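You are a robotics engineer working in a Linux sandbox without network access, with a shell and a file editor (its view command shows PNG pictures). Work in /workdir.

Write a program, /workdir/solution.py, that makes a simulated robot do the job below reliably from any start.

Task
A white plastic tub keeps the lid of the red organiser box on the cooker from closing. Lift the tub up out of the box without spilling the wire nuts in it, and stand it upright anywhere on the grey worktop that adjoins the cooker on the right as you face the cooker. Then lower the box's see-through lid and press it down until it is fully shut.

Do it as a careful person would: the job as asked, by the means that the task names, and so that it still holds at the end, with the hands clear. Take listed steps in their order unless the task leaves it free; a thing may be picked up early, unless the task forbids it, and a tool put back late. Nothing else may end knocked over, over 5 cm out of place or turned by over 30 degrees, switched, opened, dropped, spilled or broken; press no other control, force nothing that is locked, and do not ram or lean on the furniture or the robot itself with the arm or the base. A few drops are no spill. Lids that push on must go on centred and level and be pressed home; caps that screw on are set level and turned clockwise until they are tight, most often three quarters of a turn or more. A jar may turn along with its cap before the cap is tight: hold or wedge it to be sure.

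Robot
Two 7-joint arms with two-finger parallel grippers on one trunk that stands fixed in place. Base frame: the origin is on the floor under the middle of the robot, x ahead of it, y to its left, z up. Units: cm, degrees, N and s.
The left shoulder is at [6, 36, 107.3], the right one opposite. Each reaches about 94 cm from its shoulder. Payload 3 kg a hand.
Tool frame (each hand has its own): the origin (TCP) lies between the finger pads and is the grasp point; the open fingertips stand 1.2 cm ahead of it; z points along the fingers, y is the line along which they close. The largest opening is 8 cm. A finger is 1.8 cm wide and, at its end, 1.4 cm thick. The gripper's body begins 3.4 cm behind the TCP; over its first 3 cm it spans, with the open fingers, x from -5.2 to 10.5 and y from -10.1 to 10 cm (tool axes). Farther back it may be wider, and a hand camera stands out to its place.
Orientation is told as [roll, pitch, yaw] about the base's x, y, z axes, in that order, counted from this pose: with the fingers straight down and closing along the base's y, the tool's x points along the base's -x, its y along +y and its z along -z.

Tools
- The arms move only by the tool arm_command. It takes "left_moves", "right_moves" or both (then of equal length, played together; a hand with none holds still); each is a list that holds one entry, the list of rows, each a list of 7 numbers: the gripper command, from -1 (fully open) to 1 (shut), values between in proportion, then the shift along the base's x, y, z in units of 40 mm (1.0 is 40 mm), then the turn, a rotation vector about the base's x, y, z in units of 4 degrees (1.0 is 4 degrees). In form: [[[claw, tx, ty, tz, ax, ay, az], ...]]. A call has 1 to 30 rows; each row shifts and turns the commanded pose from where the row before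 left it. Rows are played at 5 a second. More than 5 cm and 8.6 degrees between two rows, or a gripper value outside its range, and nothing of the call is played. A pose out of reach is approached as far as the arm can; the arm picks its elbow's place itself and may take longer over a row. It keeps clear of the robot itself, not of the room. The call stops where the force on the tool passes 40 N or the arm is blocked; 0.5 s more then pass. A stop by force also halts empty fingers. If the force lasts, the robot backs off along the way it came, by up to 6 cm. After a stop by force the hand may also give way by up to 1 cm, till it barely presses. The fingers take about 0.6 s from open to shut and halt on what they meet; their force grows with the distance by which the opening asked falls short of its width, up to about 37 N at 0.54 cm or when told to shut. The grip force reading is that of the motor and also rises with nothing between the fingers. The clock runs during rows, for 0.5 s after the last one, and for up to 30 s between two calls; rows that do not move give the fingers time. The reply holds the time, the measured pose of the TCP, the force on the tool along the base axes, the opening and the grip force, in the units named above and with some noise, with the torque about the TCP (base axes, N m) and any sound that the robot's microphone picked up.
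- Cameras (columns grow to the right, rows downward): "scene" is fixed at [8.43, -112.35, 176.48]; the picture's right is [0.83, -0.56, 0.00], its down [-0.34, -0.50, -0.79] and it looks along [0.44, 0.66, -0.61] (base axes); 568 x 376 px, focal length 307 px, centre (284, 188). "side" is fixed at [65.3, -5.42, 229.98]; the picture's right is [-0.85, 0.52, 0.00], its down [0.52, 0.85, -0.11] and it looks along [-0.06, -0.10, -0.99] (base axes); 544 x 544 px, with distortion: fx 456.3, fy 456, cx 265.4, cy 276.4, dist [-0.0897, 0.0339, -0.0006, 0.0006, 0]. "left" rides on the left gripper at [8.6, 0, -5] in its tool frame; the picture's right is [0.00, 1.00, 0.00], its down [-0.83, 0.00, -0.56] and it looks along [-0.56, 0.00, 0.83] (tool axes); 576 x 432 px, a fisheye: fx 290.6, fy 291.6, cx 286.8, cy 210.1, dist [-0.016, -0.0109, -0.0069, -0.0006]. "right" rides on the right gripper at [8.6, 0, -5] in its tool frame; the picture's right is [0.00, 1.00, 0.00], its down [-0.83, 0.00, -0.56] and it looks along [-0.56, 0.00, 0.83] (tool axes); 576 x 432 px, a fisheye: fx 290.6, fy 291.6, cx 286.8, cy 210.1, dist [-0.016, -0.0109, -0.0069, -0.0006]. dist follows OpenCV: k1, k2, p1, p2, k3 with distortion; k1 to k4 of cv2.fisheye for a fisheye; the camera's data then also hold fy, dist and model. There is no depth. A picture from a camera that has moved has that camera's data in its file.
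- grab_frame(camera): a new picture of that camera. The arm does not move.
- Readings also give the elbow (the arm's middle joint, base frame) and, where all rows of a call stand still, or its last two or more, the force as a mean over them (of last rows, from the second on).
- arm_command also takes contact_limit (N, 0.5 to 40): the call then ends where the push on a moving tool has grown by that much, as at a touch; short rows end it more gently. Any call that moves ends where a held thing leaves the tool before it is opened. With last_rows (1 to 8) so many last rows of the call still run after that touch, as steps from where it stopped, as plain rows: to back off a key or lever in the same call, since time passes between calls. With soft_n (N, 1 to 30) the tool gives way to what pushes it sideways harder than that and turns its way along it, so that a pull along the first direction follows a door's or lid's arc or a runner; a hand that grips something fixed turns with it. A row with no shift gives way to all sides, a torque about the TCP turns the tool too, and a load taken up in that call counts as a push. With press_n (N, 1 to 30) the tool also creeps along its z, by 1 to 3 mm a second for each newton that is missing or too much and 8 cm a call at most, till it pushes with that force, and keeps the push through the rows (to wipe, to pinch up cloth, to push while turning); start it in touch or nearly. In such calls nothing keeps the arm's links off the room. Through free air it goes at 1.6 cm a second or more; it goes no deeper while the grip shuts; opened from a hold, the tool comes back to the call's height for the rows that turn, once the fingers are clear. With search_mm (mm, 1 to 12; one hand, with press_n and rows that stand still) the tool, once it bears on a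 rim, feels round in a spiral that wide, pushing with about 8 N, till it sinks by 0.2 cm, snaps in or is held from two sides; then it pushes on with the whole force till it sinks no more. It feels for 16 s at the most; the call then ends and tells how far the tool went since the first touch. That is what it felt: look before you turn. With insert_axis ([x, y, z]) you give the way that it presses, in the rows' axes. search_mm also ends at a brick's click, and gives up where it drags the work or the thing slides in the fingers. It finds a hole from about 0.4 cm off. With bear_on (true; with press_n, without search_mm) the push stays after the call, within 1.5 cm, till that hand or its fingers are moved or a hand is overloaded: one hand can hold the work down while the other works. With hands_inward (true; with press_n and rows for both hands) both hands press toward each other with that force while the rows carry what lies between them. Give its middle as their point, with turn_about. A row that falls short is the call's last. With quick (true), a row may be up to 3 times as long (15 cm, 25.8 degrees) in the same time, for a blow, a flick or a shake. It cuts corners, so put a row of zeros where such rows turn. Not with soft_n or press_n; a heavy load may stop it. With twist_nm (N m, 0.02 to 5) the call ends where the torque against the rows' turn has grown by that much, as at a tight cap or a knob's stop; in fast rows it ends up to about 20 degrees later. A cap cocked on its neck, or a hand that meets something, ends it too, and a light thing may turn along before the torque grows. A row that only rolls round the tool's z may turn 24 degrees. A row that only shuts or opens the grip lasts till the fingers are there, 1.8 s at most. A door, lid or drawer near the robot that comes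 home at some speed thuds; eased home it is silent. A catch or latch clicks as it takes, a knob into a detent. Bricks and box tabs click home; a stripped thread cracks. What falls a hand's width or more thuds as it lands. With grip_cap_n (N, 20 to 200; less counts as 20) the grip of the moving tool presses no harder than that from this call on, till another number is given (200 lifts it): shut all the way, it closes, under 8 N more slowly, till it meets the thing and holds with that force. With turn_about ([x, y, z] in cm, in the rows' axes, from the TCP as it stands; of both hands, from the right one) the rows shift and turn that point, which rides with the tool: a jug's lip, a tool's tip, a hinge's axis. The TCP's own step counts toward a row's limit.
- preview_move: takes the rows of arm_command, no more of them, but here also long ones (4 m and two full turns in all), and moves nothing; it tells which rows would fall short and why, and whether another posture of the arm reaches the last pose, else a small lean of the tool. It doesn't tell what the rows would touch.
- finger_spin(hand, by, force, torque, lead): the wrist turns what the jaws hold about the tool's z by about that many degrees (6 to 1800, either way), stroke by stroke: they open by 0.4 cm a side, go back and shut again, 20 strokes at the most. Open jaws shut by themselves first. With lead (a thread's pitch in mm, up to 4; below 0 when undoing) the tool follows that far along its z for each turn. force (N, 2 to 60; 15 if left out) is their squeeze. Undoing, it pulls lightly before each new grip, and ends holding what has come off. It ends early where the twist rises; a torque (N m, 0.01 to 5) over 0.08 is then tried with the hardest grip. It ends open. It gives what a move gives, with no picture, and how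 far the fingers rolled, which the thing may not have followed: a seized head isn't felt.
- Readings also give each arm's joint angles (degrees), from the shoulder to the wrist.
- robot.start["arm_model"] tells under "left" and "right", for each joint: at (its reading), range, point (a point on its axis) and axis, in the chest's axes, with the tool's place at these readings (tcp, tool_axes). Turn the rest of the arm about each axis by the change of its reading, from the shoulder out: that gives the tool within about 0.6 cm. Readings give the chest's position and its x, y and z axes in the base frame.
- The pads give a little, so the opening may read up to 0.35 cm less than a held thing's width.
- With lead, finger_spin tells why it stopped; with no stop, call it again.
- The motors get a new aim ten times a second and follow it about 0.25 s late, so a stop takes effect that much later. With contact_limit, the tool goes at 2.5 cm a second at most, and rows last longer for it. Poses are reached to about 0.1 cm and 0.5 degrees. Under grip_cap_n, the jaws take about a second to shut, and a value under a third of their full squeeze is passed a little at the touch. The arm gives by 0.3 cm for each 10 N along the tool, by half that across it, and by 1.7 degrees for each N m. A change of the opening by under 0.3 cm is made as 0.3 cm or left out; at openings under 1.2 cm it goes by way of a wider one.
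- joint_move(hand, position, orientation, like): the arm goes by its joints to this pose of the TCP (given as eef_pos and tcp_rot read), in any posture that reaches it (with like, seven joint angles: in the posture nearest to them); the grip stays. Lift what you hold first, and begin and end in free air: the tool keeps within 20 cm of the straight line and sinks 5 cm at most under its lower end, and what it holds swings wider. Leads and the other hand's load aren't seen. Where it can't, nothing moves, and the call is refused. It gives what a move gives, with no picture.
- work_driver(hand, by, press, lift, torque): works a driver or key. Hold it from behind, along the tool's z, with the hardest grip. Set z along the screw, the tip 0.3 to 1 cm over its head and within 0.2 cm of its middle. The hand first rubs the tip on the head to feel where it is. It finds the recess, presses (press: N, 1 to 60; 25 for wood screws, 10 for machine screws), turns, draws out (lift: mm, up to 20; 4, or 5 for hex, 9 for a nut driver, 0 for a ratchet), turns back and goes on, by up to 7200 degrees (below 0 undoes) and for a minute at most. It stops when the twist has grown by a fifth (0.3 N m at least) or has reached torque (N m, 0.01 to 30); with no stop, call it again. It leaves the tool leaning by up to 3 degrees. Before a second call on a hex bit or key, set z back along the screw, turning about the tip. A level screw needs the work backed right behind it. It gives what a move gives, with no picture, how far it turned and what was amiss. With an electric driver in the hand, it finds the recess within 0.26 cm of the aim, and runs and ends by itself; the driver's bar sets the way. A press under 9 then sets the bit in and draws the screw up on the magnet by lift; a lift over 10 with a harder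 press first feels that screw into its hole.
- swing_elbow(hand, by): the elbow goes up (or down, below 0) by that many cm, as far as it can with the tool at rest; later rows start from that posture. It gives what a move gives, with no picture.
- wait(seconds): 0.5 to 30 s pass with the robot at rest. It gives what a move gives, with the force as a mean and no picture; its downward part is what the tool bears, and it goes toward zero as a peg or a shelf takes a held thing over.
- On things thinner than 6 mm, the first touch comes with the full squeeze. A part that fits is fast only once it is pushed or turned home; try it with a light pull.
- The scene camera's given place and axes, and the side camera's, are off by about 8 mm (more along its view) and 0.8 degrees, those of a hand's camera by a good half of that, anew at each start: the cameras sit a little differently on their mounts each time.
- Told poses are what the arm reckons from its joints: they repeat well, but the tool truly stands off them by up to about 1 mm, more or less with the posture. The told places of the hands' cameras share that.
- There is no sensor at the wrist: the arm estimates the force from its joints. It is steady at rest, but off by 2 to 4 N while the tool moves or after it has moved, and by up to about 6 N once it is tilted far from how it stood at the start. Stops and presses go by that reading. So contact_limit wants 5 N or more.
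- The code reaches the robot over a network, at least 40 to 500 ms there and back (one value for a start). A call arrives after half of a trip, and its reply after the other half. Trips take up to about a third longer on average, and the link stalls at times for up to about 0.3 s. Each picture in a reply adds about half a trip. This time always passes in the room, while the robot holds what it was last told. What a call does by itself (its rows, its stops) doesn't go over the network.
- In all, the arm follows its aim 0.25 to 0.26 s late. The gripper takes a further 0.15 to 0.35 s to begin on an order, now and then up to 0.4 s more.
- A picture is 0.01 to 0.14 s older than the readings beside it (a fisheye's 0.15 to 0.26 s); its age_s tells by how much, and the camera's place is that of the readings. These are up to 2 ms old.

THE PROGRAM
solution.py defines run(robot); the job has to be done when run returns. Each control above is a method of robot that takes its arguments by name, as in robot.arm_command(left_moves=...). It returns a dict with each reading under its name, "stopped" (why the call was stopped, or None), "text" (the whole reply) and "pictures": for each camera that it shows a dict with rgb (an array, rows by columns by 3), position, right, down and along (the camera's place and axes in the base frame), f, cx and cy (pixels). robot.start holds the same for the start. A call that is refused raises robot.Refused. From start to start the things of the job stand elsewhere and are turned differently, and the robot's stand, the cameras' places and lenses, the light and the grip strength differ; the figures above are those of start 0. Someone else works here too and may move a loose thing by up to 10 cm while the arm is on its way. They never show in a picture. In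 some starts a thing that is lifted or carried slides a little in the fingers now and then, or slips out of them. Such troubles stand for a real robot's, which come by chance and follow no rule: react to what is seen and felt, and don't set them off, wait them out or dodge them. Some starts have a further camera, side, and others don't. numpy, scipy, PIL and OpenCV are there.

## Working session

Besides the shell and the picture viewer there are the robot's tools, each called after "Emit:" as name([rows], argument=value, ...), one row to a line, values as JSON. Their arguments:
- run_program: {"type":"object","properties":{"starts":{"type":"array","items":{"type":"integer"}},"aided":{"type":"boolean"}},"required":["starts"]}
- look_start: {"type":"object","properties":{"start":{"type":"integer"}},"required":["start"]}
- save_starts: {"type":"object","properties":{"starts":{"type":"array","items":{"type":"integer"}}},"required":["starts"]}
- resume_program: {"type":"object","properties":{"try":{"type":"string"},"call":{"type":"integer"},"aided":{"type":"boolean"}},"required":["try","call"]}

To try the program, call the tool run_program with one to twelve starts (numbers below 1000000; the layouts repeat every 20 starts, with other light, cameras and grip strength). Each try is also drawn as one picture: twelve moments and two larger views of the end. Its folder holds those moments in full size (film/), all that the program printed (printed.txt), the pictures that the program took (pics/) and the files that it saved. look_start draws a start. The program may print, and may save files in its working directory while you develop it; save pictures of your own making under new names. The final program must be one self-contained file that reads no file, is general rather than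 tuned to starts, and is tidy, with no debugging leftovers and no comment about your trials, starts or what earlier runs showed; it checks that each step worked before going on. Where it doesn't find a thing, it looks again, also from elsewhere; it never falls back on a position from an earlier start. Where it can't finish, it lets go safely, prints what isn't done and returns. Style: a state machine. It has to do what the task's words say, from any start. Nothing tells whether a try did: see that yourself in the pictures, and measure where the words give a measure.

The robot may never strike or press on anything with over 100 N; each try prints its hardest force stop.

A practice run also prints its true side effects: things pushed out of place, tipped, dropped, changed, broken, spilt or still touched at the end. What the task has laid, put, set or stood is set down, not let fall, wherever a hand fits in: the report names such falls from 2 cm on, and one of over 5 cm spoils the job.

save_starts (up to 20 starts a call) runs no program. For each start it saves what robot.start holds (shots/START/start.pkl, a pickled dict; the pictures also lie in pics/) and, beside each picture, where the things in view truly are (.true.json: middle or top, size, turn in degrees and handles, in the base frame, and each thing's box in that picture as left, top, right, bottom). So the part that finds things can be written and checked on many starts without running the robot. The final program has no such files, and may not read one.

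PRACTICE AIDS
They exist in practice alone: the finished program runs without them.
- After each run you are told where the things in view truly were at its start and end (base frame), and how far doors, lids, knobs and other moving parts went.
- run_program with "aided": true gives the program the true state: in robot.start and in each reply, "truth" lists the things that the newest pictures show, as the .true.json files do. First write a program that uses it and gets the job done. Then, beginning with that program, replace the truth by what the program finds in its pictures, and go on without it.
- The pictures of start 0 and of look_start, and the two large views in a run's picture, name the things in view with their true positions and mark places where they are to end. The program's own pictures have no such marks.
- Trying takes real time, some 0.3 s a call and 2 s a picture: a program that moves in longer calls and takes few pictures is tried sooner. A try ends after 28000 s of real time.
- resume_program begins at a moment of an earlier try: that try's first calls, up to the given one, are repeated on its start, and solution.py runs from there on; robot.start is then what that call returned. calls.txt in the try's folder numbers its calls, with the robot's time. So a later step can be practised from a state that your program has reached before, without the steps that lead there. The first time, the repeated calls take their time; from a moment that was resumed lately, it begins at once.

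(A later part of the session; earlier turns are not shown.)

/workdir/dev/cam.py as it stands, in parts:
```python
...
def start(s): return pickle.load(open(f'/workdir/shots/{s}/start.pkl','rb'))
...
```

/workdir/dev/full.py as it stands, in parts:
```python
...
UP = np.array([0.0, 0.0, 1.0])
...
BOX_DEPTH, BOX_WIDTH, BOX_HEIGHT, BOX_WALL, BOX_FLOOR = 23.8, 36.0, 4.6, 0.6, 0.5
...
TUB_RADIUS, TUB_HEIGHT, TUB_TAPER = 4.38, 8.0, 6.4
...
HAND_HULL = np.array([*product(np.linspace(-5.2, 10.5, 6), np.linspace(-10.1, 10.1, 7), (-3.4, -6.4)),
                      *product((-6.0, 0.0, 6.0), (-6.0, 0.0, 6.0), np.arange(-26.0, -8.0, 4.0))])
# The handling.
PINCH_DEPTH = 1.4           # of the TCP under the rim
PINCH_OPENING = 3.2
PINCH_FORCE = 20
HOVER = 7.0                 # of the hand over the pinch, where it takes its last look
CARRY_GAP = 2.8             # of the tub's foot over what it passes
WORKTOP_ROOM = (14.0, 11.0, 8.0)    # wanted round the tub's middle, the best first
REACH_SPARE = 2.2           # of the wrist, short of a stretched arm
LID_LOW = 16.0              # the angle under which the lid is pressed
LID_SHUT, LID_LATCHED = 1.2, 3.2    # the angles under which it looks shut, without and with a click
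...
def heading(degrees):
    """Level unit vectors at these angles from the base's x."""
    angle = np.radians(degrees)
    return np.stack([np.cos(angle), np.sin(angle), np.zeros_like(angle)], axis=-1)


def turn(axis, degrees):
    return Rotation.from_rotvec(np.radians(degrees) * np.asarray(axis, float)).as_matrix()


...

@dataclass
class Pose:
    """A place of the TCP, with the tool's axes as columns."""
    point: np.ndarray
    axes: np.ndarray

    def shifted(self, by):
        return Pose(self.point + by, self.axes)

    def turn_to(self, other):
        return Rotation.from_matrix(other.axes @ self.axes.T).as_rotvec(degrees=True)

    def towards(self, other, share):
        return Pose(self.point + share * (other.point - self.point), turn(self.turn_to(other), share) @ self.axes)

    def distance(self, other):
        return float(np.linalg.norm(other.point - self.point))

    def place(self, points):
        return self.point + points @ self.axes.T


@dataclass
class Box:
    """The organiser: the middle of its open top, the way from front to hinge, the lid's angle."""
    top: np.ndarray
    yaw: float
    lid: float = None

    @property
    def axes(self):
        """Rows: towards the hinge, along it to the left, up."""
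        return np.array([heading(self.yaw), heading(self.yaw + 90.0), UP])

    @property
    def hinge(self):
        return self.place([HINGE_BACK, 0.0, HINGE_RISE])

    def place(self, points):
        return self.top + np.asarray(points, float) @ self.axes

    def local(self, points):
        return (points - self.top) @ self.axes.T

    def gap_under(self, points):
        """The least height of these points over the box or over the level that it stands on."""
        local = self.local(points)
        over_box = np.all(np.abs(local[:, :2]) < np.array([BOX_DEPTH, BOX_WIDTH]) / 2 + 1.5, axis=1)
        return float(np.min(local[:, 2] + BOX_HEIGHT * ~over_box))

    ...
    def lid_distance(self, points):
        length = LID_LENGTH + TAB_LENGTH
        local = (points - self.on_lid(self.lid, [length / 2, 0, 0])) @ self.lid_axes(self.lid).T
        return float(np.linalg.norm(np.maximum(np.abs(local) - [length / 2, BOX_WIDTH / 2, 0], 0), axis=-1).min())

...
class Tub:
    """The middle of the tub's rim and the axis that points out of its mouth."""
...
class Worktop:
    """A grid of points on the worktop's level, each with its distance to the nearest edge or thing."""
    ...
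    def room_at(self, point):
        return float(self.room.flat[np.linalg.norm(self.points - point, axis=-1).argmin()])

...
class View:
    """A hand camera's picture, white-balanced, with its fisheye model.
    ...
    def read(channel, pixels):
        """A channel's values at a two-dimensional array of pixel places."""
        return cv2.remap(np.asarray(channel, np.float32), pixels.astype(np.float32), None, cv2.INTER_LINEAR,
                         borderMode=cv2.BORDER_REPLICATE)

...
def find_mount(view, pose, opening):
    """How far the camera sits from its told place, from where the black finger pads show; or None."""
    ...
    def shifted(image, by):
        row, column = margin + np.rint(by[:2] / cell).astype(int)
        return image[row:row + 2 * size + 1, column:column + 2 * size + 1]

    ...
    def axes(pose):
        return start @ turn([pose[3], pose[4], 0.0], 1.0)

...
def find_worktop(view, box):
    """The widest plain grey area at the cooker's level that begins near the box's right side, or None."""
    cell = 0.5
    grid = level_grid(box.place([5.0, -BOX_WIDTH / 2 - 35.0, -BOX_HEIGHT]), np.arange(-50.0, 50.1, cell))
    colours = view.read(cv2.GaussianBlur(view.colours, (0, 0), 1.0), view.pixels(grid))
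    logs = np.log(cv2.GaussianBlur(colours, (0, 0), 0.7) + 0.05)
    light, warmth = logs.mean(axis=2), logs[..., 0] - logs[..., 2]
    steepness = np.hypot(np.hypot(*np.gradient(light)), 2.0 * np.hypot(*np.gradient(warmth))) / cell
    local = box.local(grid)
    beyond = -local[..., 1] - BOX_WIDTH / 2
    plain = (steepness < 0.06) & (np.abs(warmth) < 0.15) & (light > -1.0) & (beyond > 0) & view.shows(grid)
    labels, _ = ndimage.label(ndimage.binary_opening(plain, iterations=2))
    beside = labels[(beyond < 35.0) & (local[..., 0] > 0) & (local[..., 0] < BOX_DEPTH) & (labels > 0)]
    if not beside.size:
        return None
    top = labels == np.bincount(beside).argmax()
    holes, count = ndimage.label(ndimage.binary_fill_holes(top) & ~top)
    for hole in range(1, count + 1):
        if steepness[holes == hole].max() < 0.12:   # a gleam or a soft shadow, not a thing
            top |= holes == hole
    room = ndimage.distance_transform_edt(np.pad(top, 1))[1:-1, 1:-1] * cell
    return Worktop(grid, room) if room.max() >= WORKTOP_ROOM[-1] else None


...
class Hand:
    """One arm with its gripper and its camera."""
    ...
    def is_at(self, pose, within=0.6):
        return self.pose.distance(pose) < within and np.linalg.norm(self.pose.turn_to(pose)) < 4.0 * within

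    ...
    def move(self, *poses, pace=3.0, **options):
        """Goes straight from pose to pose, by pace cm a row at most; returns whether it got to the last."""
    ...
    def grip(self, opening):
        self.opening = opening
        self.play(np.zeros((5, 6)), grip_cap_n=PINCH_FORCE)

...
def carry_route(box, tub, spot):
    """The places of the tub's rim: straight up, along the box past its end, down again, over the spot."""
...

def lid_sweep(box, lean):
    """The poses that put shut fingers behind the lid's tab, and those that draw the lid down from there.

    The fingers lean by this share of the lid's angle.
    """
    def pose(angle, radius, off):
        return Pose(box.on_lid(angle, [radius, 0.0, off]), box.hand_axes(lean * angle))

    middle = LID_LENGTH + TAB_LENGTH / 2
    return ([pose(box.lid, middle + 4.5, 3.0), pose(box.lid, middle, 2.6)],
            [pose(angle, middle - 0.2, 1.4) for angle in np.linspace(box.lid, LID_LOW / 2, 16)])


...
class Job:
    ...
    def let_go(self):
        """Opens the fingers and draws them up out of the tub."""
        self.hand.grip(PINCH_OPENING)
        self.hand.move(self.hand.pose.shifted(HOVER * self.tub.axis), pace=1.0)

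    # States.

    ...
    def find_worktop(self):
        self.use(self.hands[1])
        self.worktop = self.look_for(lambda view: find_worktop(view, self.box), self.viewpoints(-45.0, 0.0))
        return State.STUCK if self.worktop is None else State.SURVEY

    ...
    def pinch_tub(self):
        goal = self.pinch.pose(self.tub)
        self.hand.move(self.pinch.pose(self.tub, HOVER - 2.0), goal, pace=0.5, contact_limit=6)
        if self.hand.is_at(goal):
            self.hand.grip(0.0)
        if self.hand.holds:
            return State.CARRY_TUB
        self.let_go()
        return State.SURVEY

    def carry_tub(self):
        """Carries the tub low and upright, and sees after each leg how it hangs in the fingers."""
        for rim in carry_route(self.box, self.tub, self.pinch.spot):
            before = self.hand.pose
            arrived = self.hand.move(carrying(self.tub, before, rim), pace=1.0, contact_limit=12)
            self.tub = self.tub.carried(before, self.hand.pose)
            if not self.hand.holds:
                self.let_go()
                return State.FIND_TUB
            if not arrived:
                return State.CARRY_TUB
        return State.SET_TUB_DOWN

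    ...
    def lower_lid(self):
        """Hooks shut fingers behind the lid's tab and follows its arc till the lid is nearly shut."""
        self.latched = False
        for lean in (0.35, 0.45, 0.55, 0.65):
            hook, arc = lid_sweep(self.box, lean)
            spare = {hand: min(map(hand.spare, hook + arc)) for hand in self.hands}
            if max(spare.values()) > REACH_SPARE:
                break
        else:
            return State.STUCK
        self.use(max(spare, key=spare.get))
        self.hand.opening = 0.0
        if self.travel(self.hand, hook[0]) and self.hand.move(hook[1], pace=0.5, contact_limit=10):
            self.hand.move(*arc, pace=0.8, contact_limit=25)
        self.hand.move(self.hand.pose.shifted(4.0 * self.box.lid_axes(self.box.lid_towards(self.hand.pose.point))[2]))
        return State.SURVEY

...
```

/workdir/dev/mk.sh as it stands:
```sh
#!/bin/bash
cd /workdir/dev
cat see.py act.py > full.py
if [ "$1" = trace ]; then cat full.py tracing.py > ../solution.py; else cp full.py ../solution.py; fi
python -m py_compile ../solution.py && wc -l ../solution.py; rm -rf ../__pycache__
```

```bash
cd /workdir/dev; cat exp.py mkexp.sh t8.py tracing.py; cat slide.py | head -60; cat nuts.sh; ls ../runs | tail -30
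```

```text
# ---- experiment: one pinch variant, ordinary carry across the box and back
def run(robot):
    global PINCH_DEPTH
    side, azimuth, lean, flip, PINCH_DEPTH, pretilt = VARIANT
    job = Job(robot)
    out = open('exp.txt', 'w')
    def things(hand):
        T = hand.reading['truth']; c = [t for t in T if 'cup' in t['name']][0]; p = np.array(c['centre'])
        nuts = [(np.array(t['centre']) - p, t['tilt']) for t in T if 'nut' in t['name'] and np.linalg.norm((np.array(t['centre']) - p)[:2]) < 4.5 and abs(t['centre'][2] - p[2]) < 4]
        return p, c['tilt'], nuts
    c = np.array([t for t in robot.start['truth'] if 'cup' in t['name']][0]['centre'])
    job.box = Box(c + [5.85, 0, 0.1], 0.0, 72.0); tub = Tub(c + 4 * UP, UP)
    hand = job.hands[side == 'right']; job.use(hand); hand.opening = 2.4
    pinch = Pinch(hand, azimuth, lean, flip, None)
    job.travel(hand, pinch.pose(tub, HOVER + 6)); robot.grab_frame(camera=side)
    hand.move(pinch.pose(tub, HOVER)); hand.move(pinch.pose(tub), pace=0.5, contact_limit=6)
    print(VARIANT, 'at', hand.is_at(pinch.pose(tub)), file=out)
    hand.grip(0.0); grasp = hand.pose; last = None
    def note(tag):
        nonlocal last
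        p, tilt, nuts = things(hand); rel = p - hand.pose.point
        state = np.concatenate([rel, *[n for n, _ in nuts]])
        if last is None or len(state) != len(last) or np.abs(state - last).max() > 0.11:
            print(tag, hand.reading['time'], 'w', hand.width, 'gf', hand.reading[side + '_grip_force'], 'rel', rel.round(1), 'tilt', tilt, *[f'{n[0]:.1f},{n[1]:.1f}' + ('X' if t > 45 else '') for n, t in nuts], file=out, flush=True)
            last = state
    note('shut')
    tipped = Pose(grasp.point, turn(np.cross(UP, heading(azimuth)), pretilt) @ grasp.axes)
    if pretilt:
        edge = tub.foot + 3.5 * heading(azimuth); R = turn(np.cross(UP, heading(azimuth)), pretilt)
        tipped = Pose(edge + R @ (grasp.point - edge), R @ grasp.axes)
        hand.move(tipped.shifted(0.1 * UP), pace=0.4); note('tilt')
    hand.move(tipped.shifted(7 * UP), pace=1.0); note('up')
    for y in (-8, -16, -24, -32):
        if not hand.holds: break
        hand.move(tipped.shifted([0, y, 7]), pace=0.5); note(f'y{y}')
    last = None; note('end')
    hand.move(hand.pose.shifted([0, -8, 0]))
#!/bin/bash
cd /workdir/dev; cat see.py act.py > full.py; (cat full.py; echo "VARIANT = $1"; cat exp.py) > ../solution.py
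from cam import start, things
from full import *
import time
class R: pass
for s in range(20):
    r=R(); r.start=start(s); T=things(s); c=np.array(T['empty mixing cup']['centre'])
    hands=(Hand(r,'left'),Hand(r,'right'))
    box=Box(c+[5.85,0,-.1],0.,72.); tub=Tub(c+4*UP,UP)
    m=find_mount(View(r.start['pictures']['right'],np.zeros(3)),hands[1].pose,hands[1].width)
    W=find_worktop(View(r.start['pictures']['right'],m),box)
    t=time.time(); p=plan_pinch(hands,box,tub,W); t=time.time()-t
    g=p.pose(tub); cam=g.place(np.array([8.6,0,-5]))[2]-tub.rim[2]
    for lean in (0.35,0.45,0.55,0.65):
        h,a=lid_sweep(box,lean); sp=min(map(hands[0].spare,h+a))
        if sp>REACH_SPARE: break
    print(s,c[:2],p.hand.side,p.azimuth,p.lean,p.flip,p.spot.round(1),'room',W.room_at(p.spot),'cost %.1f'%pinch_cost(p,box,tub),'spare %.1f'%p.hand.spare(p.pose(tub,HOVER)),'cam %.1f'%cam,'t %.1f'%t,'lid',lean,round(sp,1), hands[0].pose.point,hands[1].pose.point)


# ---- practice-only tracing
import pickle as _pk
_LOG = []
def _truth(r):
    out = ''
    for t in r.get('truth') or []:
        if 'lid' in t['name']: out += f" lid {t['now']}"
        elif 'cup' in t['name']: out += f" cup {t['centre']} {t['tilt']}"
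        elif t['name'] == 'screw organiser': out += f" box {t['centre']}"
    cup = [t for t in r.get('truth') or [] if 'cup' in t['name']]
    if cup:
        c = np.array(cup[0]['centre'])
        for t in r['truth']:
            if 'nut' in t['name'] and np.linalg.norm((np.array(t['centre']) - c)[:2]) < 4.5:
                out += f" n{np.round(np.array(t['centre']) - c, 1).tolist()}/{t.get('tilt')}"
    return out
def _r(v, n=1): return np.round(v, n).tolist()
_file = open('trace.txt', 'w')
def _say(*a): print(*a, file=_file, flush=True)
def _wrap(name):
    f = getattr(Job, name)
    def g(self):
        out = f(self)
        h = self.hand
        _say(f"== {name} -> {out.name} t={h.reading['time']} {h.side} w={h.width}",
             'box', self.box and (_r(self.box.top, 2), round(self.box.yaw, 1), self.box.lid),
             'tub', self.tub and (_r(self.tub.rim, 2), round(self.tub.tilt, 1)))
        if name == 'approach_tub' and self.pinch: _say('   pinch', self.pinch.hand.side, self.pinch.azimuth, self.pinch.lean, self.pinch.flip, _r(self.pinch.spot))
        _LOG.append(('state', name, out.name))
        _pk.dump(_LOG, open('log.pkl', 'wb'))
        return out
    setattr(Job, name, g)
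for _n in State.__members__:
    if hasattr(Job, _n.lower()): _wrap(_n.lower())
_play = Hand.play
def _p(self, steps, **o):
    ok = _play(self, steps, **o)
    r = self.reading; s = self.side
    extra = [x[:110] for x in r['text'].split('\n') if not x.startswith(('left_', 'right_', 'time', 'chest')) and 'joints allow' not in x]
    _say('  ', r['time'], s[0], len(steps), o.get('contact_limit', ''), _r(r[s + '_eef_pos'], 2), _r(r[s + '_tcp_rot'], 0), 'F', r[s + '_ft_force'], 'w', self.width, _truth(r), extra or '')
    return ok
Hand.play = _p
_look = Hand.look
def _l(self):
    grab = self.robot.grab_frame
    class _R:
        def grab_frame(_, **k):
            _l.last = grab(**k); return _l.last
    robot, self.robot = self.robot, _R()
    try: v = _look(self)
    finally: self.robot = robot
    _LOG.append(('look', self.side, _l.last, self.mount, self.pose.point, self.pose.axes, self.width))
    _say('   look', sum(x[0] == 'look' for x in _LOG) - 1, self.side, _truth(_l.last))
    return v
Hand.look = _l
_fit = fit_tub
def fit_tub(view, guess):
    import sys
    t, s = _fit(view, guess)
    if sys._getframe(1).f_code.co_name == 'carry_tub': _say('   held', _r(guess.rim, 2), '->', _r(t.rim, 2), round(t.tilt, 1), round(s, 2))
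    return t, s
import re,sys,glob,os
for d in sorted(sum([glob.glob(f'/workdir/runs/{p}_start*') for p in sys.argv[1:]],[])):
    L=open(d+'/trace.txt').read().split('\n')
    z=lambda l: float(re.search(r'\[[-\d.]+, [-\d.]+, ([-\d.]+)\]',l).group(1))
    try:
        i=[k for k,l in enumerate(L) if l.startswith('== pinch_tub')][0]; j=[k for k,l in enumerate(L) if l.startswith('== set_tub_down')][0]
    except IndexError: print(d,'incomplete'); continue
    p=[l for l in L if l.startswith('   pinch')][0]
    ws=[re.search(r' w ([\d.]+)',l).group(1) for l in L[i-1:j-2] if ' w ' in l]
    print(os.path.basename(d),p[9:30],'slide %.2f'%(z(L[j-2])-z(L[i-1])+1.0),ws)
#!/bin/bash
for d in /workdir/runs/$1_start*; do echo $d; sed -n '/== approach_tub/,/== set_tub_down/p' $d/trace.txt | grep -v '^==' | sed -E 's/ lid [0-9.]+//; s/ box \[[^]]*\]//; s/\[.stopped.*/STOP/; s/ \[[-0-9., ]*\] F \[[^]]*\]//' | awk 'NR!=2 && NR!=9' | cut -c1-200; done
005_start52
006_start101
006_start102
006_start103
006_start104
006_start106
006_start107
006_start109
006_start110
006_start113
006_start117
007_start102
007_start109
008_start102
008_start106
008_start109
009_start102
009_start106
009_start107
009_start43
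010_start102
011_start102
012_start102
012_start107
013_start102
014_start102
015_start102
016_start102
017_start102
018_start102
```

```bash
cd /workdir; python - <<'E'
import json,glob
for s in range(20):
    f=sorted(glob.glob(f'shots/{s}/pics/*scene*.true.json'))
    if not f: print(s,'none'); continue
    d=json.load(open(f[0]))
    if s==0: print(json.dumps(d)[:2500])
    things=d if isinstance(d,list) else d.get('things',d)
    out=[]
    for t in things:
        n=t.get('name','')
        if 'tub' in n or 'box' in n or 'organ' in n: out.append((n[:20],t.get('middle',t.get('top')),t.get('turn',t.get('yaw'))))
    print(s,out)
E
```

```text
{"time_s": 0.0, "things": [{"name": "empty mixing cup", "centre": [63.0, 20.0, 97.2], "size": [9.0, 8.8, 8.0], "yaw": 0.0, "tilt": 0, "foot_top_z": [93.2, 101.2], "box": [224, 136, 242, 155]}, {"name": "right worktop", "top": [88.0, -55.0, 92.2], "size": [54.0, 84.0], "yaw": 0.0}, {"name": "screw organiser lid", "centre": [77.2, 20.0, 110.0], "handles": [[73.1, 20.0, 122.7]], "moves": "turns", "axis": [0.0, 1.0, 0.0], "pivot": [81.1, 20.0, 98.2], "now": 72.0, "shut_open": [0.0, 100.0], "box": [234, 90, 282, 150]}]}
0 [('screw organiser lid', None, None)]
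1 [('screw organiser lid', None, None)]
2 [('screw organiser lid', None, None)]
3 [('screw organiser lid', None, None)]
4 [('screw organiser lid', None, None)]
5 [('screw organiser lid', None, None)]
6 [('screw organiser lid', None, None)]
7 [('screw organiser lid', None, None)]
8 [('screw organiser lid', None, None)]
9 [('screw organiser lid', None, None)]
10 [('screw organiser lid', None, None)]
11 [('screw organiser lid', None, None)]
12 [('screw organiser lid', None, None)]
13 [('screw organiser lid', None, None)]
14 [('screw organiser lid', None, None)]
15 [('screw organiser lid', None, None)]
16 [('screw organiser lid', None, None)]
17 [('screw organiser lid', None, None)]
18 [('screw organiser lid', None, None)]
19 [('screw organiser lid', None, None)]
```

```bash
cd /workdir/dev; python - <<'E'
from cam import start, things
for s in range(20):
    T=things(s); c=T['empty mixing cup']; l=T.get('screw organiser lid',{}); w=T.get('right worktop',{})
    print(s,c['centre'],c['yaw'],c['size'],'lid',l.get('now'),l.get('axis'),'top',w.get('top'),w.get('size'),w.get('yaw'))
E
for r in 010 011 012 013 014 015 016 017 018; do cat ../runs/${r}_start102/exp.txt | cut -c1-150; done
```

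```text
0 [63.0, 20.0, 97.2] 0.0 [9.0, 8.8, 8.0] lid 72.0 [0.0, 1.0, 0.0] top [88.0, -55.0, 92.2] [54.0, 84.0] 0.0
1 [63.0, 30.0, 97.2] 0.0 [9.0, 8.8, 8.0] lid 72.0 [0.0, 1.0, 0.0] top [88.0, -45.0, 92.2] [54.0, 84.0] 0.0
2 [63.0, 15.0, 97.2] 0.0 [9.0, 8.8, 8.0] lid 72.0 [0.0, 1.0, 0.0] top [88.0, -60.0, 92.2] [54.0, 84.0] 0.0
3 [65.4, 25.0, 97.2] 0.0 [9.0, 8.8, 8.0] lid 71.9 [0.0, 1.0, 0.0] top [93.0, -50.0, 92.2] [54.0, 84.0] 0.0
4 [59.0, 20.0, 97.2] 0.0 [9.0, 8.8, 8.0] lid 71.9 [0.0, 1.0, 0.0] top [88.0, -55.0, 92.2] [54.0, 84.0] 0.0
5 [63.0, 20.0, 97.2] 0.0 [9.0, 8.8, 8.0] lid 72.0 [0.0, 1.0, 0.0] top [88.0, -55.0, 92.2] [54.0, 84.0] 0.0
6 [64.3, 25.0, 97.2] 0.0 [9.0, 8.8, 8.0] lid 71.9 [0.0, 1.0, 0.0] top [93.0, -50.0, 92.2] [54.0, 84.0] 0.0
7 [64.7, 20.0, 97.2] 0.0 [9.0, 8.8, 8.0] lid 71.9 [0.0, 1.0, 0.0] top [93.0, -55.0, 92.2] [54.0, 84.0] 0.0
8 [59.2, 20.0, 97.2] 0.0 [9.0, 8.8, 8.0] lid 71.9 [0.0, 1.0, 0.0] top [88.0, -55.0, 92.2] [54.0, 84.0] 0.0
9 [68.0, 30.0, 97.2] 0.0 [9.0, 8.8, 8.0] lid 72.0 [0.0, 1.0, 0.0] top [93.0, -45.0, 92.2] [54.0, 84.0] 0.0
10 [68.0, 20.0, 97.2] 0.0 [9.0, 8.8, 8.0] lid 72.0 [0.0, 1.0, 0.0] top [93.0, -55.0, 92.2] [54.0, 84.0] 0.0
11 [63.0, 20.0, 97.2] 0.0 [9.0, 8.8, 8.0] lid 72.0 [0.0, 1.0, 0.0] top [88.0, -55.0, 92.2] [54.0, 84.0] 0.0
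12 [60.1, 10.0, 97.2] 0.0 [9.0, 8.8, 8.0] lid 71.9 [0.0, 1.0, 0.0] top [88.0, -65.0, 92.2] [54.0, 84.0] 0.0
13 [68.0, 25.0, 97.2] 0.0 [9.0, 8.8, 8.0] lid 72.0 [0.0, 1.0, 0.0] top [93.0, -50.0, 92.2] [54.0, 84.0] 0.0
14 [68.0, 20.0, 97.2] 0.0 [9.0, 8.8, 8.0] lid 72.0 [0.0, 1.0, 0.0] top [93.0, -55.0, 92.2] [54.0, 84.0] 0.0
15 [63.0, 20.0, 97.2] 0.0 [9.0, 8.8, 8.0] lid 72.0 [0.0, 1.0, 0.0] top [88.0, -55.0, 92.2] [54.0, 84.0] 0.0
16 [63.0, 20.0, 97.2] 0.0 [9.0, 8.8, 8.0] lid 72.0 [0.0, 1.0, 0.0] top [88.0, -55.0, 92.2] [54.0, 84.0] 0.0
17 [64.4, 25.0, 97.2] 0.0 [9.0, 8.8, 8.0] lid 71.9 [0.0, 1.0, 0.0] top [93.0, -50.0, 92.2] [54.0, 84.0] 0.0
18 [63.0, 20.0, 97.2] 0.0 [9.0, 8.8, 8.0] lid 72.0 [0.0, 1.0, 0.0] top [88.0, -55.0, 92.2] [54.0, 84.0] 0.0
19 [63.0, 20.0, 97.2] 0.0 [9.0, 8.8, 8.0] lid 72.0 [0.0, 1.0, 0.0] top [88.0, -55.0, 92.2] [54.0, 84.0] 0.0
('right', 180.0, 0.0, 1, 1.4, 12.0) at True
shut 17.2 w 0.46 gf 23.9 rel [ 4.2 -0.1 -2.6] tilt 0 -1.2,-1.2 -1.2,1.2 1.2,-1.2 1.2,1.2
tilt 19.7 w 0.46 gf 24.5 rel [ 4.7 -0.1 -1.6] tilt 12 -0.7,-1.2 -0.7,1.2 1.6,1.2 1.6,-1.2
up 22.1 w 0.46 gf 23.8 rel [ 4.8 -0.1 -1.8] tilt 13 -1.9,1.1X -1.3,-1.1X 0.8,1.2X 1.1,-1.4X
y-8 26.4 w 0.46 gf 25.0 rel [ 4.7 -0.1 -1.9] tilt 12 -2.1,0.3X -1.3,-1.0X 0.8,1.2X 1.1,-1.4X
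end True 43.3 23.7
('right', 225.0, 0.0, -1, 2.4, 0.0) at True
shut 16.5 w 0.41 gf 23.9 rel [ 3.   2.8 -1.5] tilt 1 -1.2,-1.2 -1.2,1.2 1.2,-1.2 1.2,1.2
end True 40.1 23.9
('right', 225.0, 8.0, -1, 2.3, 0.0) at True
shut 16.3 w 0.43 gf 23.4 rel [ 2.9  2.8 -1.7] tilt 1 -1.2,-1.2 1.2,-1.2 -1.2,1.2 1.2,1.2
y-8 23.1 w 0.35 gf 24.2 rel [ 3.   2.7 -1.7] tilt 4 -1.1,-1.3 -1.2,1.1 1.4,-1.2 1.2,1.2
end 40.5 w 0.35 gf 24.1 rel [ 3.   2.6 -1.8] tilt 4 -1.1,-1.3 -1.2,1.1 1.3,-1.1 1.2,1.2
('right', 225.0, 0.0, -1, 1.4, 0.0) at True
shut 16.5 w 0.43 gf 23.9 rel [ 3.   2.9 -2.6] tilt 0 -1.3,-1.2 1.1,-1.2 -1.3,1.2 1.1,1.2
up 19.5 w 0.41 gf 24.4 rel [ 2.9  2.9 -2.8] tilt 1 -1.3,-1.3 1.4,-1.2X -0.8,1.3X 1.6,1.4X
end 40.3 w 0.41 gf 24.1 rel [ 2.9  2.9 -2.8] tilt 1 -1.4,-1.3 1.4,-1.2X -0.9,1.3X 1.5,1.4X
('right', 180.0, 0.0, 1, 2.1, 0.0) at True
shut 17.0 w 0.46 gf 23.9 rel [ 4.2 -0.1 -1.8] tilt 1 -1.3,-1.2 -1.2,1.3 1.2,-1.3 1.4,1.1
up 20.0 w 0.46 gf 24.5 rel [ 4.1 -0.1 -2. ] tilt 1 -0.2,-1.1 -0.4,1.4X 1.4,0.2X 1.7,-1.6X
y-24 32.8 w 0.46 gf 23.8 rel [ 4.2 -0.1 -2.1] tilt 1 -0.3,-1.0 -0.5,1.5X 1.3,0.2X 1.6,-1.6X
end 41.2 w 0.46 gf 24.6 rel [ 4.1 -0.1 -2. ] tilt 1 -0.3,-1.0 -0.5,1.5X 1.3,0.2X 1.6,-1.6X
('right', 270.0, 20.0, -1, 2.0, 0.0) at True
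shut 16.6 w 0.38 gf 23.9 rel [ 0.2  3.9 -2. ] tilt 0 1.1,-1.2 -1.3,-1.0 1.3,1.2 -1.2,1.4
up 19.6 w 0.35 gf 24.4 rel [ 0.3  4.  -2.3] tilt 3 1.1,-0.6 -1.6,0.3 0.7,1.7X -1.0,2.3
y-16 28.3 w 0.35 gf 24.1 rel [ 0.2  3.9 -2.2] tilt 3 1.1,-0.4 -1.6,0.4 0.7,1.9X -1.0,2.4
end 41.1 w 0.35 gf 24.6 rel [ 0.3  3.9 -2.3] tilt 3 1.1,-0.5 -1.6,0.3 0.6,1.8X -1.0,2.3
('right', 225.0, 0.0, -1, 2.0, 0.0) at True
shut 16.6 w 0.43 gf 23.9 rel [ 2.9  2.8 -2. ] tilt 0 -1.2,-1.1 1.2,-1.1 -1.3,1.3 1.1,1.3
y-16 27.9 w 0.38 gf 24.1 rel [ 3.   2.8 -2. ] tilt 3 -1.1,-1.3 -1.3,1.1 1.3,-1.2 1.1,1.2
end 36.2 w 0.38 gf 23.9 rel [ 3.   2.7 -1.9] tilt 3 -1.2,-1.2 -1.3,1.2 1.2,-1.1 1.1,1.2
('right', 225.0, 0.0, -1, 2.7, 0.0) at True
shut 16.5 w 0.43 gf 23.9 rel [ 2.9  2.8 -1.3] tilt 0 -1.3,-1.2 1.1,-1.2 -1.3,1.2 1.1,1.2
end 35.8 w 0.41 gf 24.0 rel [ 2.9  2.8 -1.2] tilt 0 -1.2,-1.2 1.2,-1.2 -1.3,1.2 1.2,1.2
('left', 135.0, 0.0, 1, 2.4, 0.0) at True
shut 16.1 w 0.41 gf 24.3 rel [ 2.8 -2.8 -1.6] tilt 1 -1.2,1.2 1.2,1.2 -1.2,-1.2 1.2,-1.2
y-32 35.6 w 0.35 gf 23.9 rel [ 2.9 -2.8 -1.6] tilt 4 -1.0,1.4 -1.1,-1.0 1.4,1.3 1.3,-1.1
end 35.6 w 0.35 gf 23.9 rel [ 2.9 -2.8 -1.6] tilt 4 -1.0,1.4 -1.1,-1.0 1.4,1.3 1.3,-1.1
```

```bash
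cd /workdir/dev; cp act.py act_v1.py; cp see.py see_v1.py; python - <<'E'
import re
s=open('see.py').read()
s=s.replace('''PINCH_DEPTH = 1.4           # of the TCP under the rim
PINCH_OPENING = 3.2
''','''PINCH_DEPTHS = {0: 2.6, 8: 2.5, 16: 2.1, 24: 1.6}   # of the TCP under the rim, by the fingers' lean
PINCH_OPENING = 2.2
''')
s=s.replace('''HOVER = 7.0                 # of the hand over the pinch, where it takes its last look
''','''HOVER = 7.5                 # of the hand over the pinch, where it takes its last look
''')
s=s.replace('''WORKTOP_ROOM = (14.0, 11.0, 8.0)    # wanted round the tub's middle, the best first
REACH_SPARE = 2.2           # of the wrist, short of a stretched arm
''','''WORKTOP_ROOM = {16.0: 0.0, 14.0: 0.5, 12.5: 1.5, 11.0: 4.0, 8.5: 10.0}     # beside the tub's middle, and its cost
ROOM_AHEAD = 0.7            # the share of that room that is wanted before and behind the tub
REACH_SPARE = 1.0           # of the wrist, short of a stretched arm
''')
s=s.replace('''    room = ndimage.distance_transform_edt(np.pad(top, 1))[1:-1, 1:-1] * cell
    return Worktop(grid, room) if room.max() >= WORKTOP_ROOM[-1] else None''','''    room = ndimage.distance_transform_edt(np.pad(top, 1), sampling=(cell / ROOM_AHEAD, cell))[1:-1, 1:-1]
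    return Worktop(grid, room) if room.max() >= min(WORKTOP_ROOM) else None''')
open('see.py','w').write(s)

a=open('act.py').read()
i=a.index('@dataclass\nclass Pinch:'); j=a.index('def lid_sweep')
a=a[:i]+'''@dataclass
class Pinch:
    """A way to take the tub by its wall, and the spot on the worktop that it is carried to."""
    hand: Hand
    azimuth: float      # of the place on the rim
    lean: int           # of the fingers, along the wall
    flip: int           # which finger goes inside
    spot: np.ndarray

    @property
    def depth(self):
        return PINCH_DEPTHS[abs(self.lean)]

    def pose(self, tub, height=0.0):
        """The fingers deep astride the wall, or drawn up along it by this height."""
        outward = heading(self.azimuth)
        wall = turn(np.cross(UP, outward), TUB_TAPER)
        down, across = wall @ -UP, wall @ outward
        closing, fingers = self.flip * across, turn(across, self.lean) @ down
        frame = tub.frame
        return Pose(frame.place(TUB_RADIUS * outward + (self.depth - height) * down),
                    frame.axes @ np.column_stack([np.cross(closing, fingers), closing, fingers]))

    def route(self, box, tub):
        """The places of the tub's rim: up, along the box past its end, down again, over the spot."""
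        x, y, _ = box.local(tub.rim + LIFT_DRIFT * heading(self.azimuth))
        high = CARRY_GAP + TUB_HEIGHT
        low, past = high - BOX_HEIGHT, -(BOX_WIDTH / 2 + TUB_RADIUS + 1.5)
        legs = [(x, y, high), (x, past, high), (x, past, low)] if y > past + 1.5 else [(x, y, low)]
        return [*box.place(legs), self.spot + high * UP]

    def cost(self, box, tub):
        """How awkward the pinch is on the whole way to its spot; infinite where the hand would not fit."""
        grasp = self.pose(tub)
        poses = [self.pose(tub, HOVER), grasp, *(carrying(tub, grasp, rim) for rim in self.route(box, tub)),
                 self.pose(Tub(self.spot + TUB_HEIGHT * UP, UP), HOVER)]
        spare, twist = min(map(self.hand.spare, poses)), max(map(self.hand.twist, poses))
        if spare < REACH_SPARE or twist > 100.0:
            return np.inf
        hull = np.vstack([first.towards(second, share).place(HAND_HULL)
                          for first, second in zip(poses, poses[1:]) for share in (0.0, 0.33, 0.67, 1.0)])
        lid_gap = box.lid_distance(hull)
        if lid_gap < 2.0 or box.gap_under(hull) < 1.5:
            return np.inf
        return (8.0 * (PINCH_DEPTHS[0] - self.depth) + 0.5 * max(4.0 - spare, 0.0) + max(5.0 - lid_gap, 0.0)
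                + twist / 60)


def carrying(tub, pose, rim):
    """Where a hand that holds the tub at pose has to be for the tub to be upright with its rim there."""
    righting = tub.frame.axes.T
    return Pose(rim + righting @ (pose.point - tub.rim), righting @ pose.axes)


def plan_pinch(hands, box, tub, worktop):
    """The least awkward pinch and spot, or None. The outer finger goes into a corner of the compartment."""
    leans = sorted({sign * lean for lean in PINCH_DEPTHS for sign in (1, -1)})
    best, least = None, np.inf
    for room, room_cost in WORKTOP_ROOM.items():
        spot = worktop.spot(room, tub.foot)
        if spot is None or room_cost > least:
            continue
        for choice in product(hands, box.yaw + np.arange(45.0, 360.0, 90.0), leans, (1, -1)):
            pinch = Pinch(*choice, spot)
            cost = room_cost + pinch.cost(box, tub)
            if cost < least:
                best, least = pinch, cost
    return best


'''+a[j:]
a=a.replace('''        goal = self.pinch.pose(self.tub)
        self.hand.move(self.pinch.pose(self.tub, HOVER - 2.0), goal, pace=0.5, contact_limit=6)
        if self.hand.is_at(goal):
            self.hand.grip(0.0)
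''','''        """Lowers the fingers astride the wall and shuts them, a little higher if they touch the box."""
        goal = self.pinch.pose(self.tub)
        if not self.hand.move(goal, pace=0.4, contact_limit=6):
            self.hand.move(self.hand.pose.shifted(0.3 * UP))
        if self.hand.pose.distance(goal) < self.pinch.depth - 1.0:
            self.hand.grip(0.0)
''')
a=a.replace('''        """Carries the tub low and upright, and sees after each leg how it hangs in the fingers."""
        for rim in carry_route(self.box, self.tub, self.pinch.spot):
            before = self.hand.pose
            arrived = self.hand.move(carrying(self.tub, before, rim), pace=1.0, contact_limit=12)
''','''        """Lifts the tub with care, carries it low and upright, and checks after each leg that it is held."""
        for leg, rim in enumerate(self.pinch.route(self.box, self.tub)):
            before = self.hand.pose
            options = {"contact_limit": 12} if leg == 0 else {}
            arrived = self.hand.move(carrying(self.tub, before, rim), pace=CARRY_PACE, **options)
''')
a=a.replace('''        self.hand.grip(PINCH_OPENING)
        self.hand.move(self.hand.pose.shifted(HOVER * self.tub.axis), pace=1.0)
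''','''        self.hand.grip(PINCH_OPENING)
        along_wall = self.pinch.pose(self.tub, HOVER).point - self.pinch.pose(self.tub).point
        self.hand.move(self.hand.pose.shifted(along_wall), pace=1.0)
''')
a=a.replace("if max(spare.values()) > REACH_SPARE:","if max(spare.values()) > 2.0 * REACH_SPARE:")
open('act.py','w').write(a)
s=open('see.py').read()
s=s.replace('''CARRY_GAP = 2.8             # of the tub's foot over what it passes
''','''LIFT_DRIFT = 0.8            # of the tub towards the hand while it is lifted, as its wall slopes
CARRY_GAP = 2.8             # of the tub's foot over what it passes
CARRY_PACE = 1.3            # cm a row
''')
open('see.py','w').write(s)
E
./mk.sh trace
cat > t8.py <<'E'
from cam import start, things
from full import *
import time
class R: pass
for s in range(20):
    r=R(); r.start=start(s); T=things(s); c=np.array(T['empty mixing cup']['centre']); w=T['right worktop']
    hands=(Hand(r,'left'),Hand(r,'right'))
    box=Box(c+[5.85,0,-.1],0.,72.); tub=Tub(c+4*UP,UP)
    m=find_mount(View(r.start['pictures']['right'],np.zeros(3)),hands[1].pose,hands[1].width)
    W=find_worktop(View(r.start['pictures']['right'],m),box)
    t=time.time(); p=plan_pinch(hands,box,tub,W); t=time.time()-t
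    g=p.pose(tub)
    poses=[p.pose(tub,HOVER),g,*(carrying(tub,g,rim) for rim in p.route(box,tub)),p.pose(Tub(p.spot+8*UP,UP),HOVER)]
    print(s,c[:2],p.hand.side,p.azimuth,p.lean,p.flip,p.spot.round(1),'room %.1f'%W.room_at(p.spot),'in x %.1f y %.1f'%(p.spot[0]-w['top'][0]+27,w['top'][1]+42-p.spot[1]),'cost %.1f'%p.cost(box,tub),'spare',np.round([p.hand.spare(q) for q in poses],1),'tw %.0f'%max(map(p.hand.twist,poses)),'t %.1f'%t)
E
python t8.py
```

```text
916 ../solution.py
0 [63. 20.] right 225.0 0 -1 [ 69.8 -22.   92.5] room 16.0 in x 8.8 y 9.0 cost 1.5 spare [ 5.2  6.1  5.3 18.6 20.  18.7 18. ] tw 89 t 0.2
1 [63. 30.] left 135.0 0 1 [ 70.4 -12.   92.5] room 16.0 in x 9.3 y 9.0 cost 1.4 spare [24.7 26.6 24.9 19.5 21.   5.3  4.9] tw 81 t 0.2
2 [63. 15.] right 135.0 -8 1 [ 69.8 -26.5  92.5] room 16.0 in x 8.8 y 8.5 cost 1.4 spare [ 4.3  6.1  4.6 19.3 20.8 20.3 19.2] tw 34 t 0.2
3 [65.4 25. ] left 135.0 0 1 [ 72.2 -13.5  92.5] room 12.5 in x 6.2 y 5.5 cost 2.0 spare [22.2 24.  22.5 15.4 16.7  2.9  2.6] tw 81 t 0.2
4 [59. 20.] right 225.0 0 -1 [ 70.4 -21.5  92.5] room 16.0 in x 9.3 y 8.5 cost 1.5 spare [ 7.8  8.9  8.  21.8 23.3 18.2 17.4] tw 92 t 0.3
5 [63. 20.] right 225.0 0 -1 [ 69.8 -22.   92.5] room 16.0 in x 8.8 y 9.0 cost 1.5 spare [ 5.2  6.1  5.3 18.6 20.  18.7 18. ] tw 89 t 0.2
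6 [64.3 25. ] left 135.0 0 1 [ 73.1 -14.   92.5] room 12.5 in x 7.1 y 6.0 cost 2.5 spare [23.2 25.  23.5 16.2 17.6  1.9  1.6] tw 81 t 0.3
7 [64.7 20. ] right 225.0 0 -1 [ 74.6 -22.   92.5] room 16.0 in x 8.5 y 9.0 cost 1.5 spare [ 4.   4.9  4.2 17.2 18.5 14.3 13.6] tw 89 t 0.2
8 [59.2 20. ] right 225.0 0 -1 [ 70.6 -22.5  92.5] room 16.1 in x 9.5 y 9.5 cost 1.5 spare [ 7.7  8.7  7.9 21.7 23.2 18.2 17.4] tw 92 t 0.3
9 [68. 30.] left 135.0 0 1 [73.8 -9.5 92.5] room 14.0 in x 7.8 y 6.5 cost 1.6 spare [20.1 21.8 20.3 15.3 16.6  3.8  3.5] tw 78 t 0.2
10 [68. 20.] right 225.0 0 -1 [ 74.8 -22.   92.5] room 16.0 in x 8.8 y 9.0 cost 2.6 spare [ 1.6  2.5  1.8 14.3 15.7 13.9 13.3] tw 87 t 0.2
11 [63. 20.] right 225.0 0 -1 [ 70.8 -22.   92.5] room 16.0 in x 9.8 y 9.0 cost 1.5 spare [ 5.2  6.1  5.3 18.6 20.  17.8 17. ] tw 89 t 0.2
12 [60.1 10. ] right 135.0 0 1 [ 70.4 -32.   92.5] room 16.0 in x 9.5 y 9.0 cost 0.6 spare [ 7.   8.8  7.2 21.4 22.9 18.3 17.4] tw 39 t 0.2
13 [68. 25.] left 135.0 0 1 [ 72.8 -13.5  92.5] room 12.5 in x 6.8 y 5.5 cost 2.3 spare [19.8 21.4 20.  13.2 14.5  2.4  2.1] tw 81 t 0.2
14 [68. 20.] right 225.0 0 -1 [ 74.8 -21.5  92.5] room 16.0 in x 8.8 y 8.5 cost 2.6 spare [ 1.7  2.5  1.8 14.4 15.7 13.9 13.2] tw 87 t 0.2
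15 [63. 20.] right 225.0 0 -1 [ 69.8 -22.   92.5] room 16.0 in x 8.8 y 9.0 cost 1.5 spare [ 5.1  6.1  5.3 18.5 20.  18.7 18. ] tw 89 t 0.2
16 [63. 20.] right 225.0 0 -1 [ 69.8 -22.5  92.5] room 16.0 in x 8.8 y 9.5 cost 1.5 spare [ 5.2  6.1  5.3 18.6 20.  18.8 18. ] tw 89 t 0.2
17 [64.4 25. ] left 135.0 0 1 [ 72.8 -14.   92.5] room 12.5 in x 6.8 y 6.0 cost 2.4 spare [23.1 24.9 23.4 16.2 17.5  2.2  1.9] tw 81 t 0.2
18 [63. 20.] right 225.0 0 -1 [ 69.8 -22.   92.5] room 16.0 in x 8.8 y 9.0 cost 1.5 spare [ 5.2  6.1  5.3 18.6 20.  18.7 18. ] tw 89 t 0.2
19 [63. 20.] right 225.0 0 -1 [ 69.8 -22.5  92.5] room 16.0 in x 8.8 y 9.5 cost 1.5 spare [ 5.2  6.1  5.3 18.6 20.  18.8 18. ] tw 89 t 0.2
```

Emit:
run_program(starts=[102,106,107,109,43,110])

```text
start 102: the program ran to its end; ended at 122 s after 41 calls; force stops 0; side effects: none; picture: runs/019_start102/film.png
truly, at the start (base frame, cm): empty mixing cup middle [63.0, 15.0, 97.2], turned 0.0 degrees; right worktop top [88.0, -60.0, 92.2], turned 0.0 degrees; screw organiser lid middle [77.2, 15.0, 110.0], turned to 72.0 degrees (shut 0.0, open 100.0)
truly, at the end (base frame, cm): empty mixing cup middle [70.3, -27.4, 96.2], turned -3.0 degrees; right worktop top [88.0, -60.0, 92.2], turned 0.0 degrees; screw organiser lid middle [68.7, 15.0, 98.2], turned to -0.0 degrees (shut 0.0, open 100.0)
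truly, parts that move: screw organiser lid turns from 0 (shut) to 100 (open) degrees: 72 at the start, -0 to 72 on the way, -0 at the end; range front right knob turns from 180 (shut) to 0 (open) degrees: 180 at the start, 180 to 180 on the way, 180 at the end; range oven dial turns from 0 (shut) to 260 (open) degrees: 0 at the start, 0 to 0 on the way, 0 at the end; near base cabinet drawer slides from 0 (shut) to 360 (open) mm: 0 at the start, 0 to 0 on the way, 0 at the end
Done: the tub stands on the worktop and the lid is shut.

start 106: the program ran to its end; ended at 107 s after 39 calls; force stops 0; side effects: none; picture: runs/019_start106/film.png
truly, at the start (base frame, cm): empty mixing cup middle [64.3, 25.0, 97.2], turned 0.0 degrees; right worktop top [93.0, -50.0, 92.2], turned 0.0 degrees; screw organiser lid middle [78.5, 25.0, 110.0], turned to 71.9 degrees (shut 0.0, open 100.0)
truly, at the end (base frame, cm): empty mixing cup middle [72.5, -13.4, 96.2], turned -6.0 degrees; right worktop top [93.0, -50.0, 92.2], turned 0.0 degrees; screw organiser lid middle [70.0, 25.0, 98.2], turned to -0.0 degrees (shut 0.0, open 100.0)
truly, parts that move: screw organiser lid turns from 0 (shut) to 100 (open) degrees: 71.9 at the start, -0 to 71.9 on the way, -0 at the end; range front right knob turns from 180 (shut) to 0 (open) degrees: 180 at the start, 180 to 180 on the way, 180 at the end; range oven dial turns from 0 (shut) to 260 (open) degrees: 0 at the start, 0 to 0 on the way, 0 at the end
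Done: the tub stands on the worktop and the lid is shut.

start 107: the program ran to its end; ended at 115 s after 41 calls; force stops 0; side effects: wire nut tipped; wire nut tipped; wire nut tipped; wire nut was pushed out of place; wire nut was pushed out of place; wire nut was pushed out of place; picture: runs/019_start107/film.png
truly, at the start (base frame, cm): empty mixing cup middle [64.7, 20.0, 97.2], turned 0.0 degrees; right worktop top [93.0, -55.0, 92.2], turned 0.0 degrees; screw organiser lid middle [78.9, 20.0, 110.0], turned to 71.9 degrees (shut 0.0, open 100.0)
truly, at the end (base frame, cm): empty mixing cup middle [75.2, -22.0, 96.2], turned 6.0 degrees; right worktop top [93.0, -55.0, 92.2], turned 0.0 degrees; screw organiser lid middle [70.4, 20.0, 98.2], turned to -0.0 degrees (shut 0.0, open 100.0)
truly, parts that move: screw organiser lid turns from 0 (shut) to 100 (open) degrees: 71.9 at the start, -0 to 71.9 on the way, -0 at the end; range front right knob turns from 180 (shut) to 0 (open) degrees: 180 at the start, 180 to 180 on the way, 180 at the end; range oven dial turns from 0 (shut) to 260 (open) degrees: 0 at the start, 0 to 0 on the way, 0 at the end; near base cabinet drawer slides from 0 (shut) to 360 (open) mm: 0 at the start, 0 to 0 on the way, 0 at the end; range back right knob turns from 180 (shut) to 0 (open) degrees: 180 at the start, 180 to 180 on the way, 180 at the end
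Done: the tub stands on the worktop and the lid is shut.

start 109: the program ran to its end; ended at 113 s after 40 calls; force stops 0; side effects: wire nut tipped; wire nut tipped; wire nut tipped; wire nut was pushed out of place; wire nut was pushed out of place; wire nut was pushed out of place; picture: runs/019_start109/film.png
truly, at the start (base frame, cm): empty mixing cup middle [68.0, 30.0, 97.2], turned 0.0 degrees; right worktop top [93.0, -45.0, 92.2], turned 0.0 degrees; screw organiser lid middle [82.2, 30.0, 110.0], turned to 72.0 degrees (shut 0.0, open 100.0)
truly, at the end (base frame, cm): empty mixing cup middle [73.4, -9.3, 96.2], turned -6.0 degrees; right worktop top [93.0, -45.0, 92.2], turned 0.0 degrees; screw organiser lid middle [73.7, 30.0, 98.2], turned to -0.0 degrees (shut 0.0, open 100.0)
truly, parts that move: screw organiser lid turns from 0 (shut) to 100 (open) degrees: 72 at the start, -0 to 72 on the way, -0 at the end; range front right knob turns from 180 (shut) to 0 (open) degrees: 180 at the start, 180 to 180 on the way, 180 at the end; range oven dial turns from 0 (shut) to 260 (open) degrees: 0 at the start, 0 to 0 on the way, 0 at the end; near base cabinet drawer slides from 0 (shut) to 360 (open) mm: 0 at the start, 0 to 0 on the way, 0 at the end
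Done: the tub stands on the worktop and the lid is shut.

start 43: the program ran to its end; ended at 114 s after 39 calls; force stops 0; side effects: wire nut tipped; wire nut tipped; wire nut tipped; wire nut was pushed out of place; wire nut was pushed out of place; wire nut was pushed out of place; picture: runs/019_start43/film.png
truly, at the start (base frame, cm): empty mixing cup middle [65.4, 25.0, 97.2], turned 0.0 degrees; right worktop top [93.0, -50.0, 92.2], turned 0.0 degrees; screw organiser lid middle [79.6, 25.0, 110.0], turned to 71.9 degrees (shut 0.0, open 100.0)
truly, at the end (base frame, cm): empty mixing cup middle [72.8, -14.1, 96.2], turned -3.0 degrees; right worktop top [93.0, -50.0, 92.2], turned 0.0 degrees; screw organiser lid middle [71.1, 25.0, 98.2], turned to -0.0 degrees (shut 0.0, open 100.0)
truly, parts that move: screw organiser lid turns from 0 (shut) to 100 (open) degrees: 71.9 at the start, -0 to 71.9 on the way, -0 at the end; range front right knob turns from 180 (shut) to 0 (open) degrees: 180 at the start, 180 to 180 on the way, 180 at the end; range oven dial turns from 0 (shut) to 260 (open) degrees: 0 at the start, 0 to 0 on the way, 0 at the end; near base cabinet drawer slides from 0 (shut) to 360 (open) mm: 0 at the start, 0 to 0 on the way, 0 at the end
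Done: the tub stands on the worktop and the lid is shut.

start 110: the program ran to its end; ended at 120 s after 41 calls; force stops 0; side effects: none; picture: runs/019_start110/film.png
truly, at the start (base frame, cm): empty mixing cup middle [68.0, 20.0, 97.2], turned 0.0 degrees; right worktop top [93.0, -55.0, 92.2], turned 0.0 degrees; screw organiser lid middle [82.2, 20.0, 110.0], turned to 72.0 degrees (shut 0.0, open 100.0)
truly, at the end (base frame, cm): empty mixing cup middle [75.0, -22.1, 96.2], turned 2.0 degrees; right worktop top [93.0, -55.0, 92.2], turned 0.0 degrees; screw organiser lid middle [73.7, 20.0, 98.2], turned to -0.0 degrees (shut 0.0, open 100.0)
truly, parts that move: screw organiser lid turns from 0 (shut) to 100 (open) degrees: 72 at the start, -0 to 72 on the way, -0 at the end; range front right knob turns from 180 (shut) to 0 (open) degrees: 180 at the start, 180 to 180 on the way, 180 at the end; range oven dial turns from 0 (shut) to 260 (open) degrees: 0 at the start, 0 to 0 on the way, 0 at the end; near base cabinet drawer slides from 0 (shut) to 360 (open) mm: 0 at the start, 0 to 0 on the way, 0 at the end; range back right knob turns from 180 (shut) to 0 (open) degrees: 180 at the start, 180 to 180 on the way, 180 at the end
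Done: the tub stands on the worktop and the lid is shut.
```

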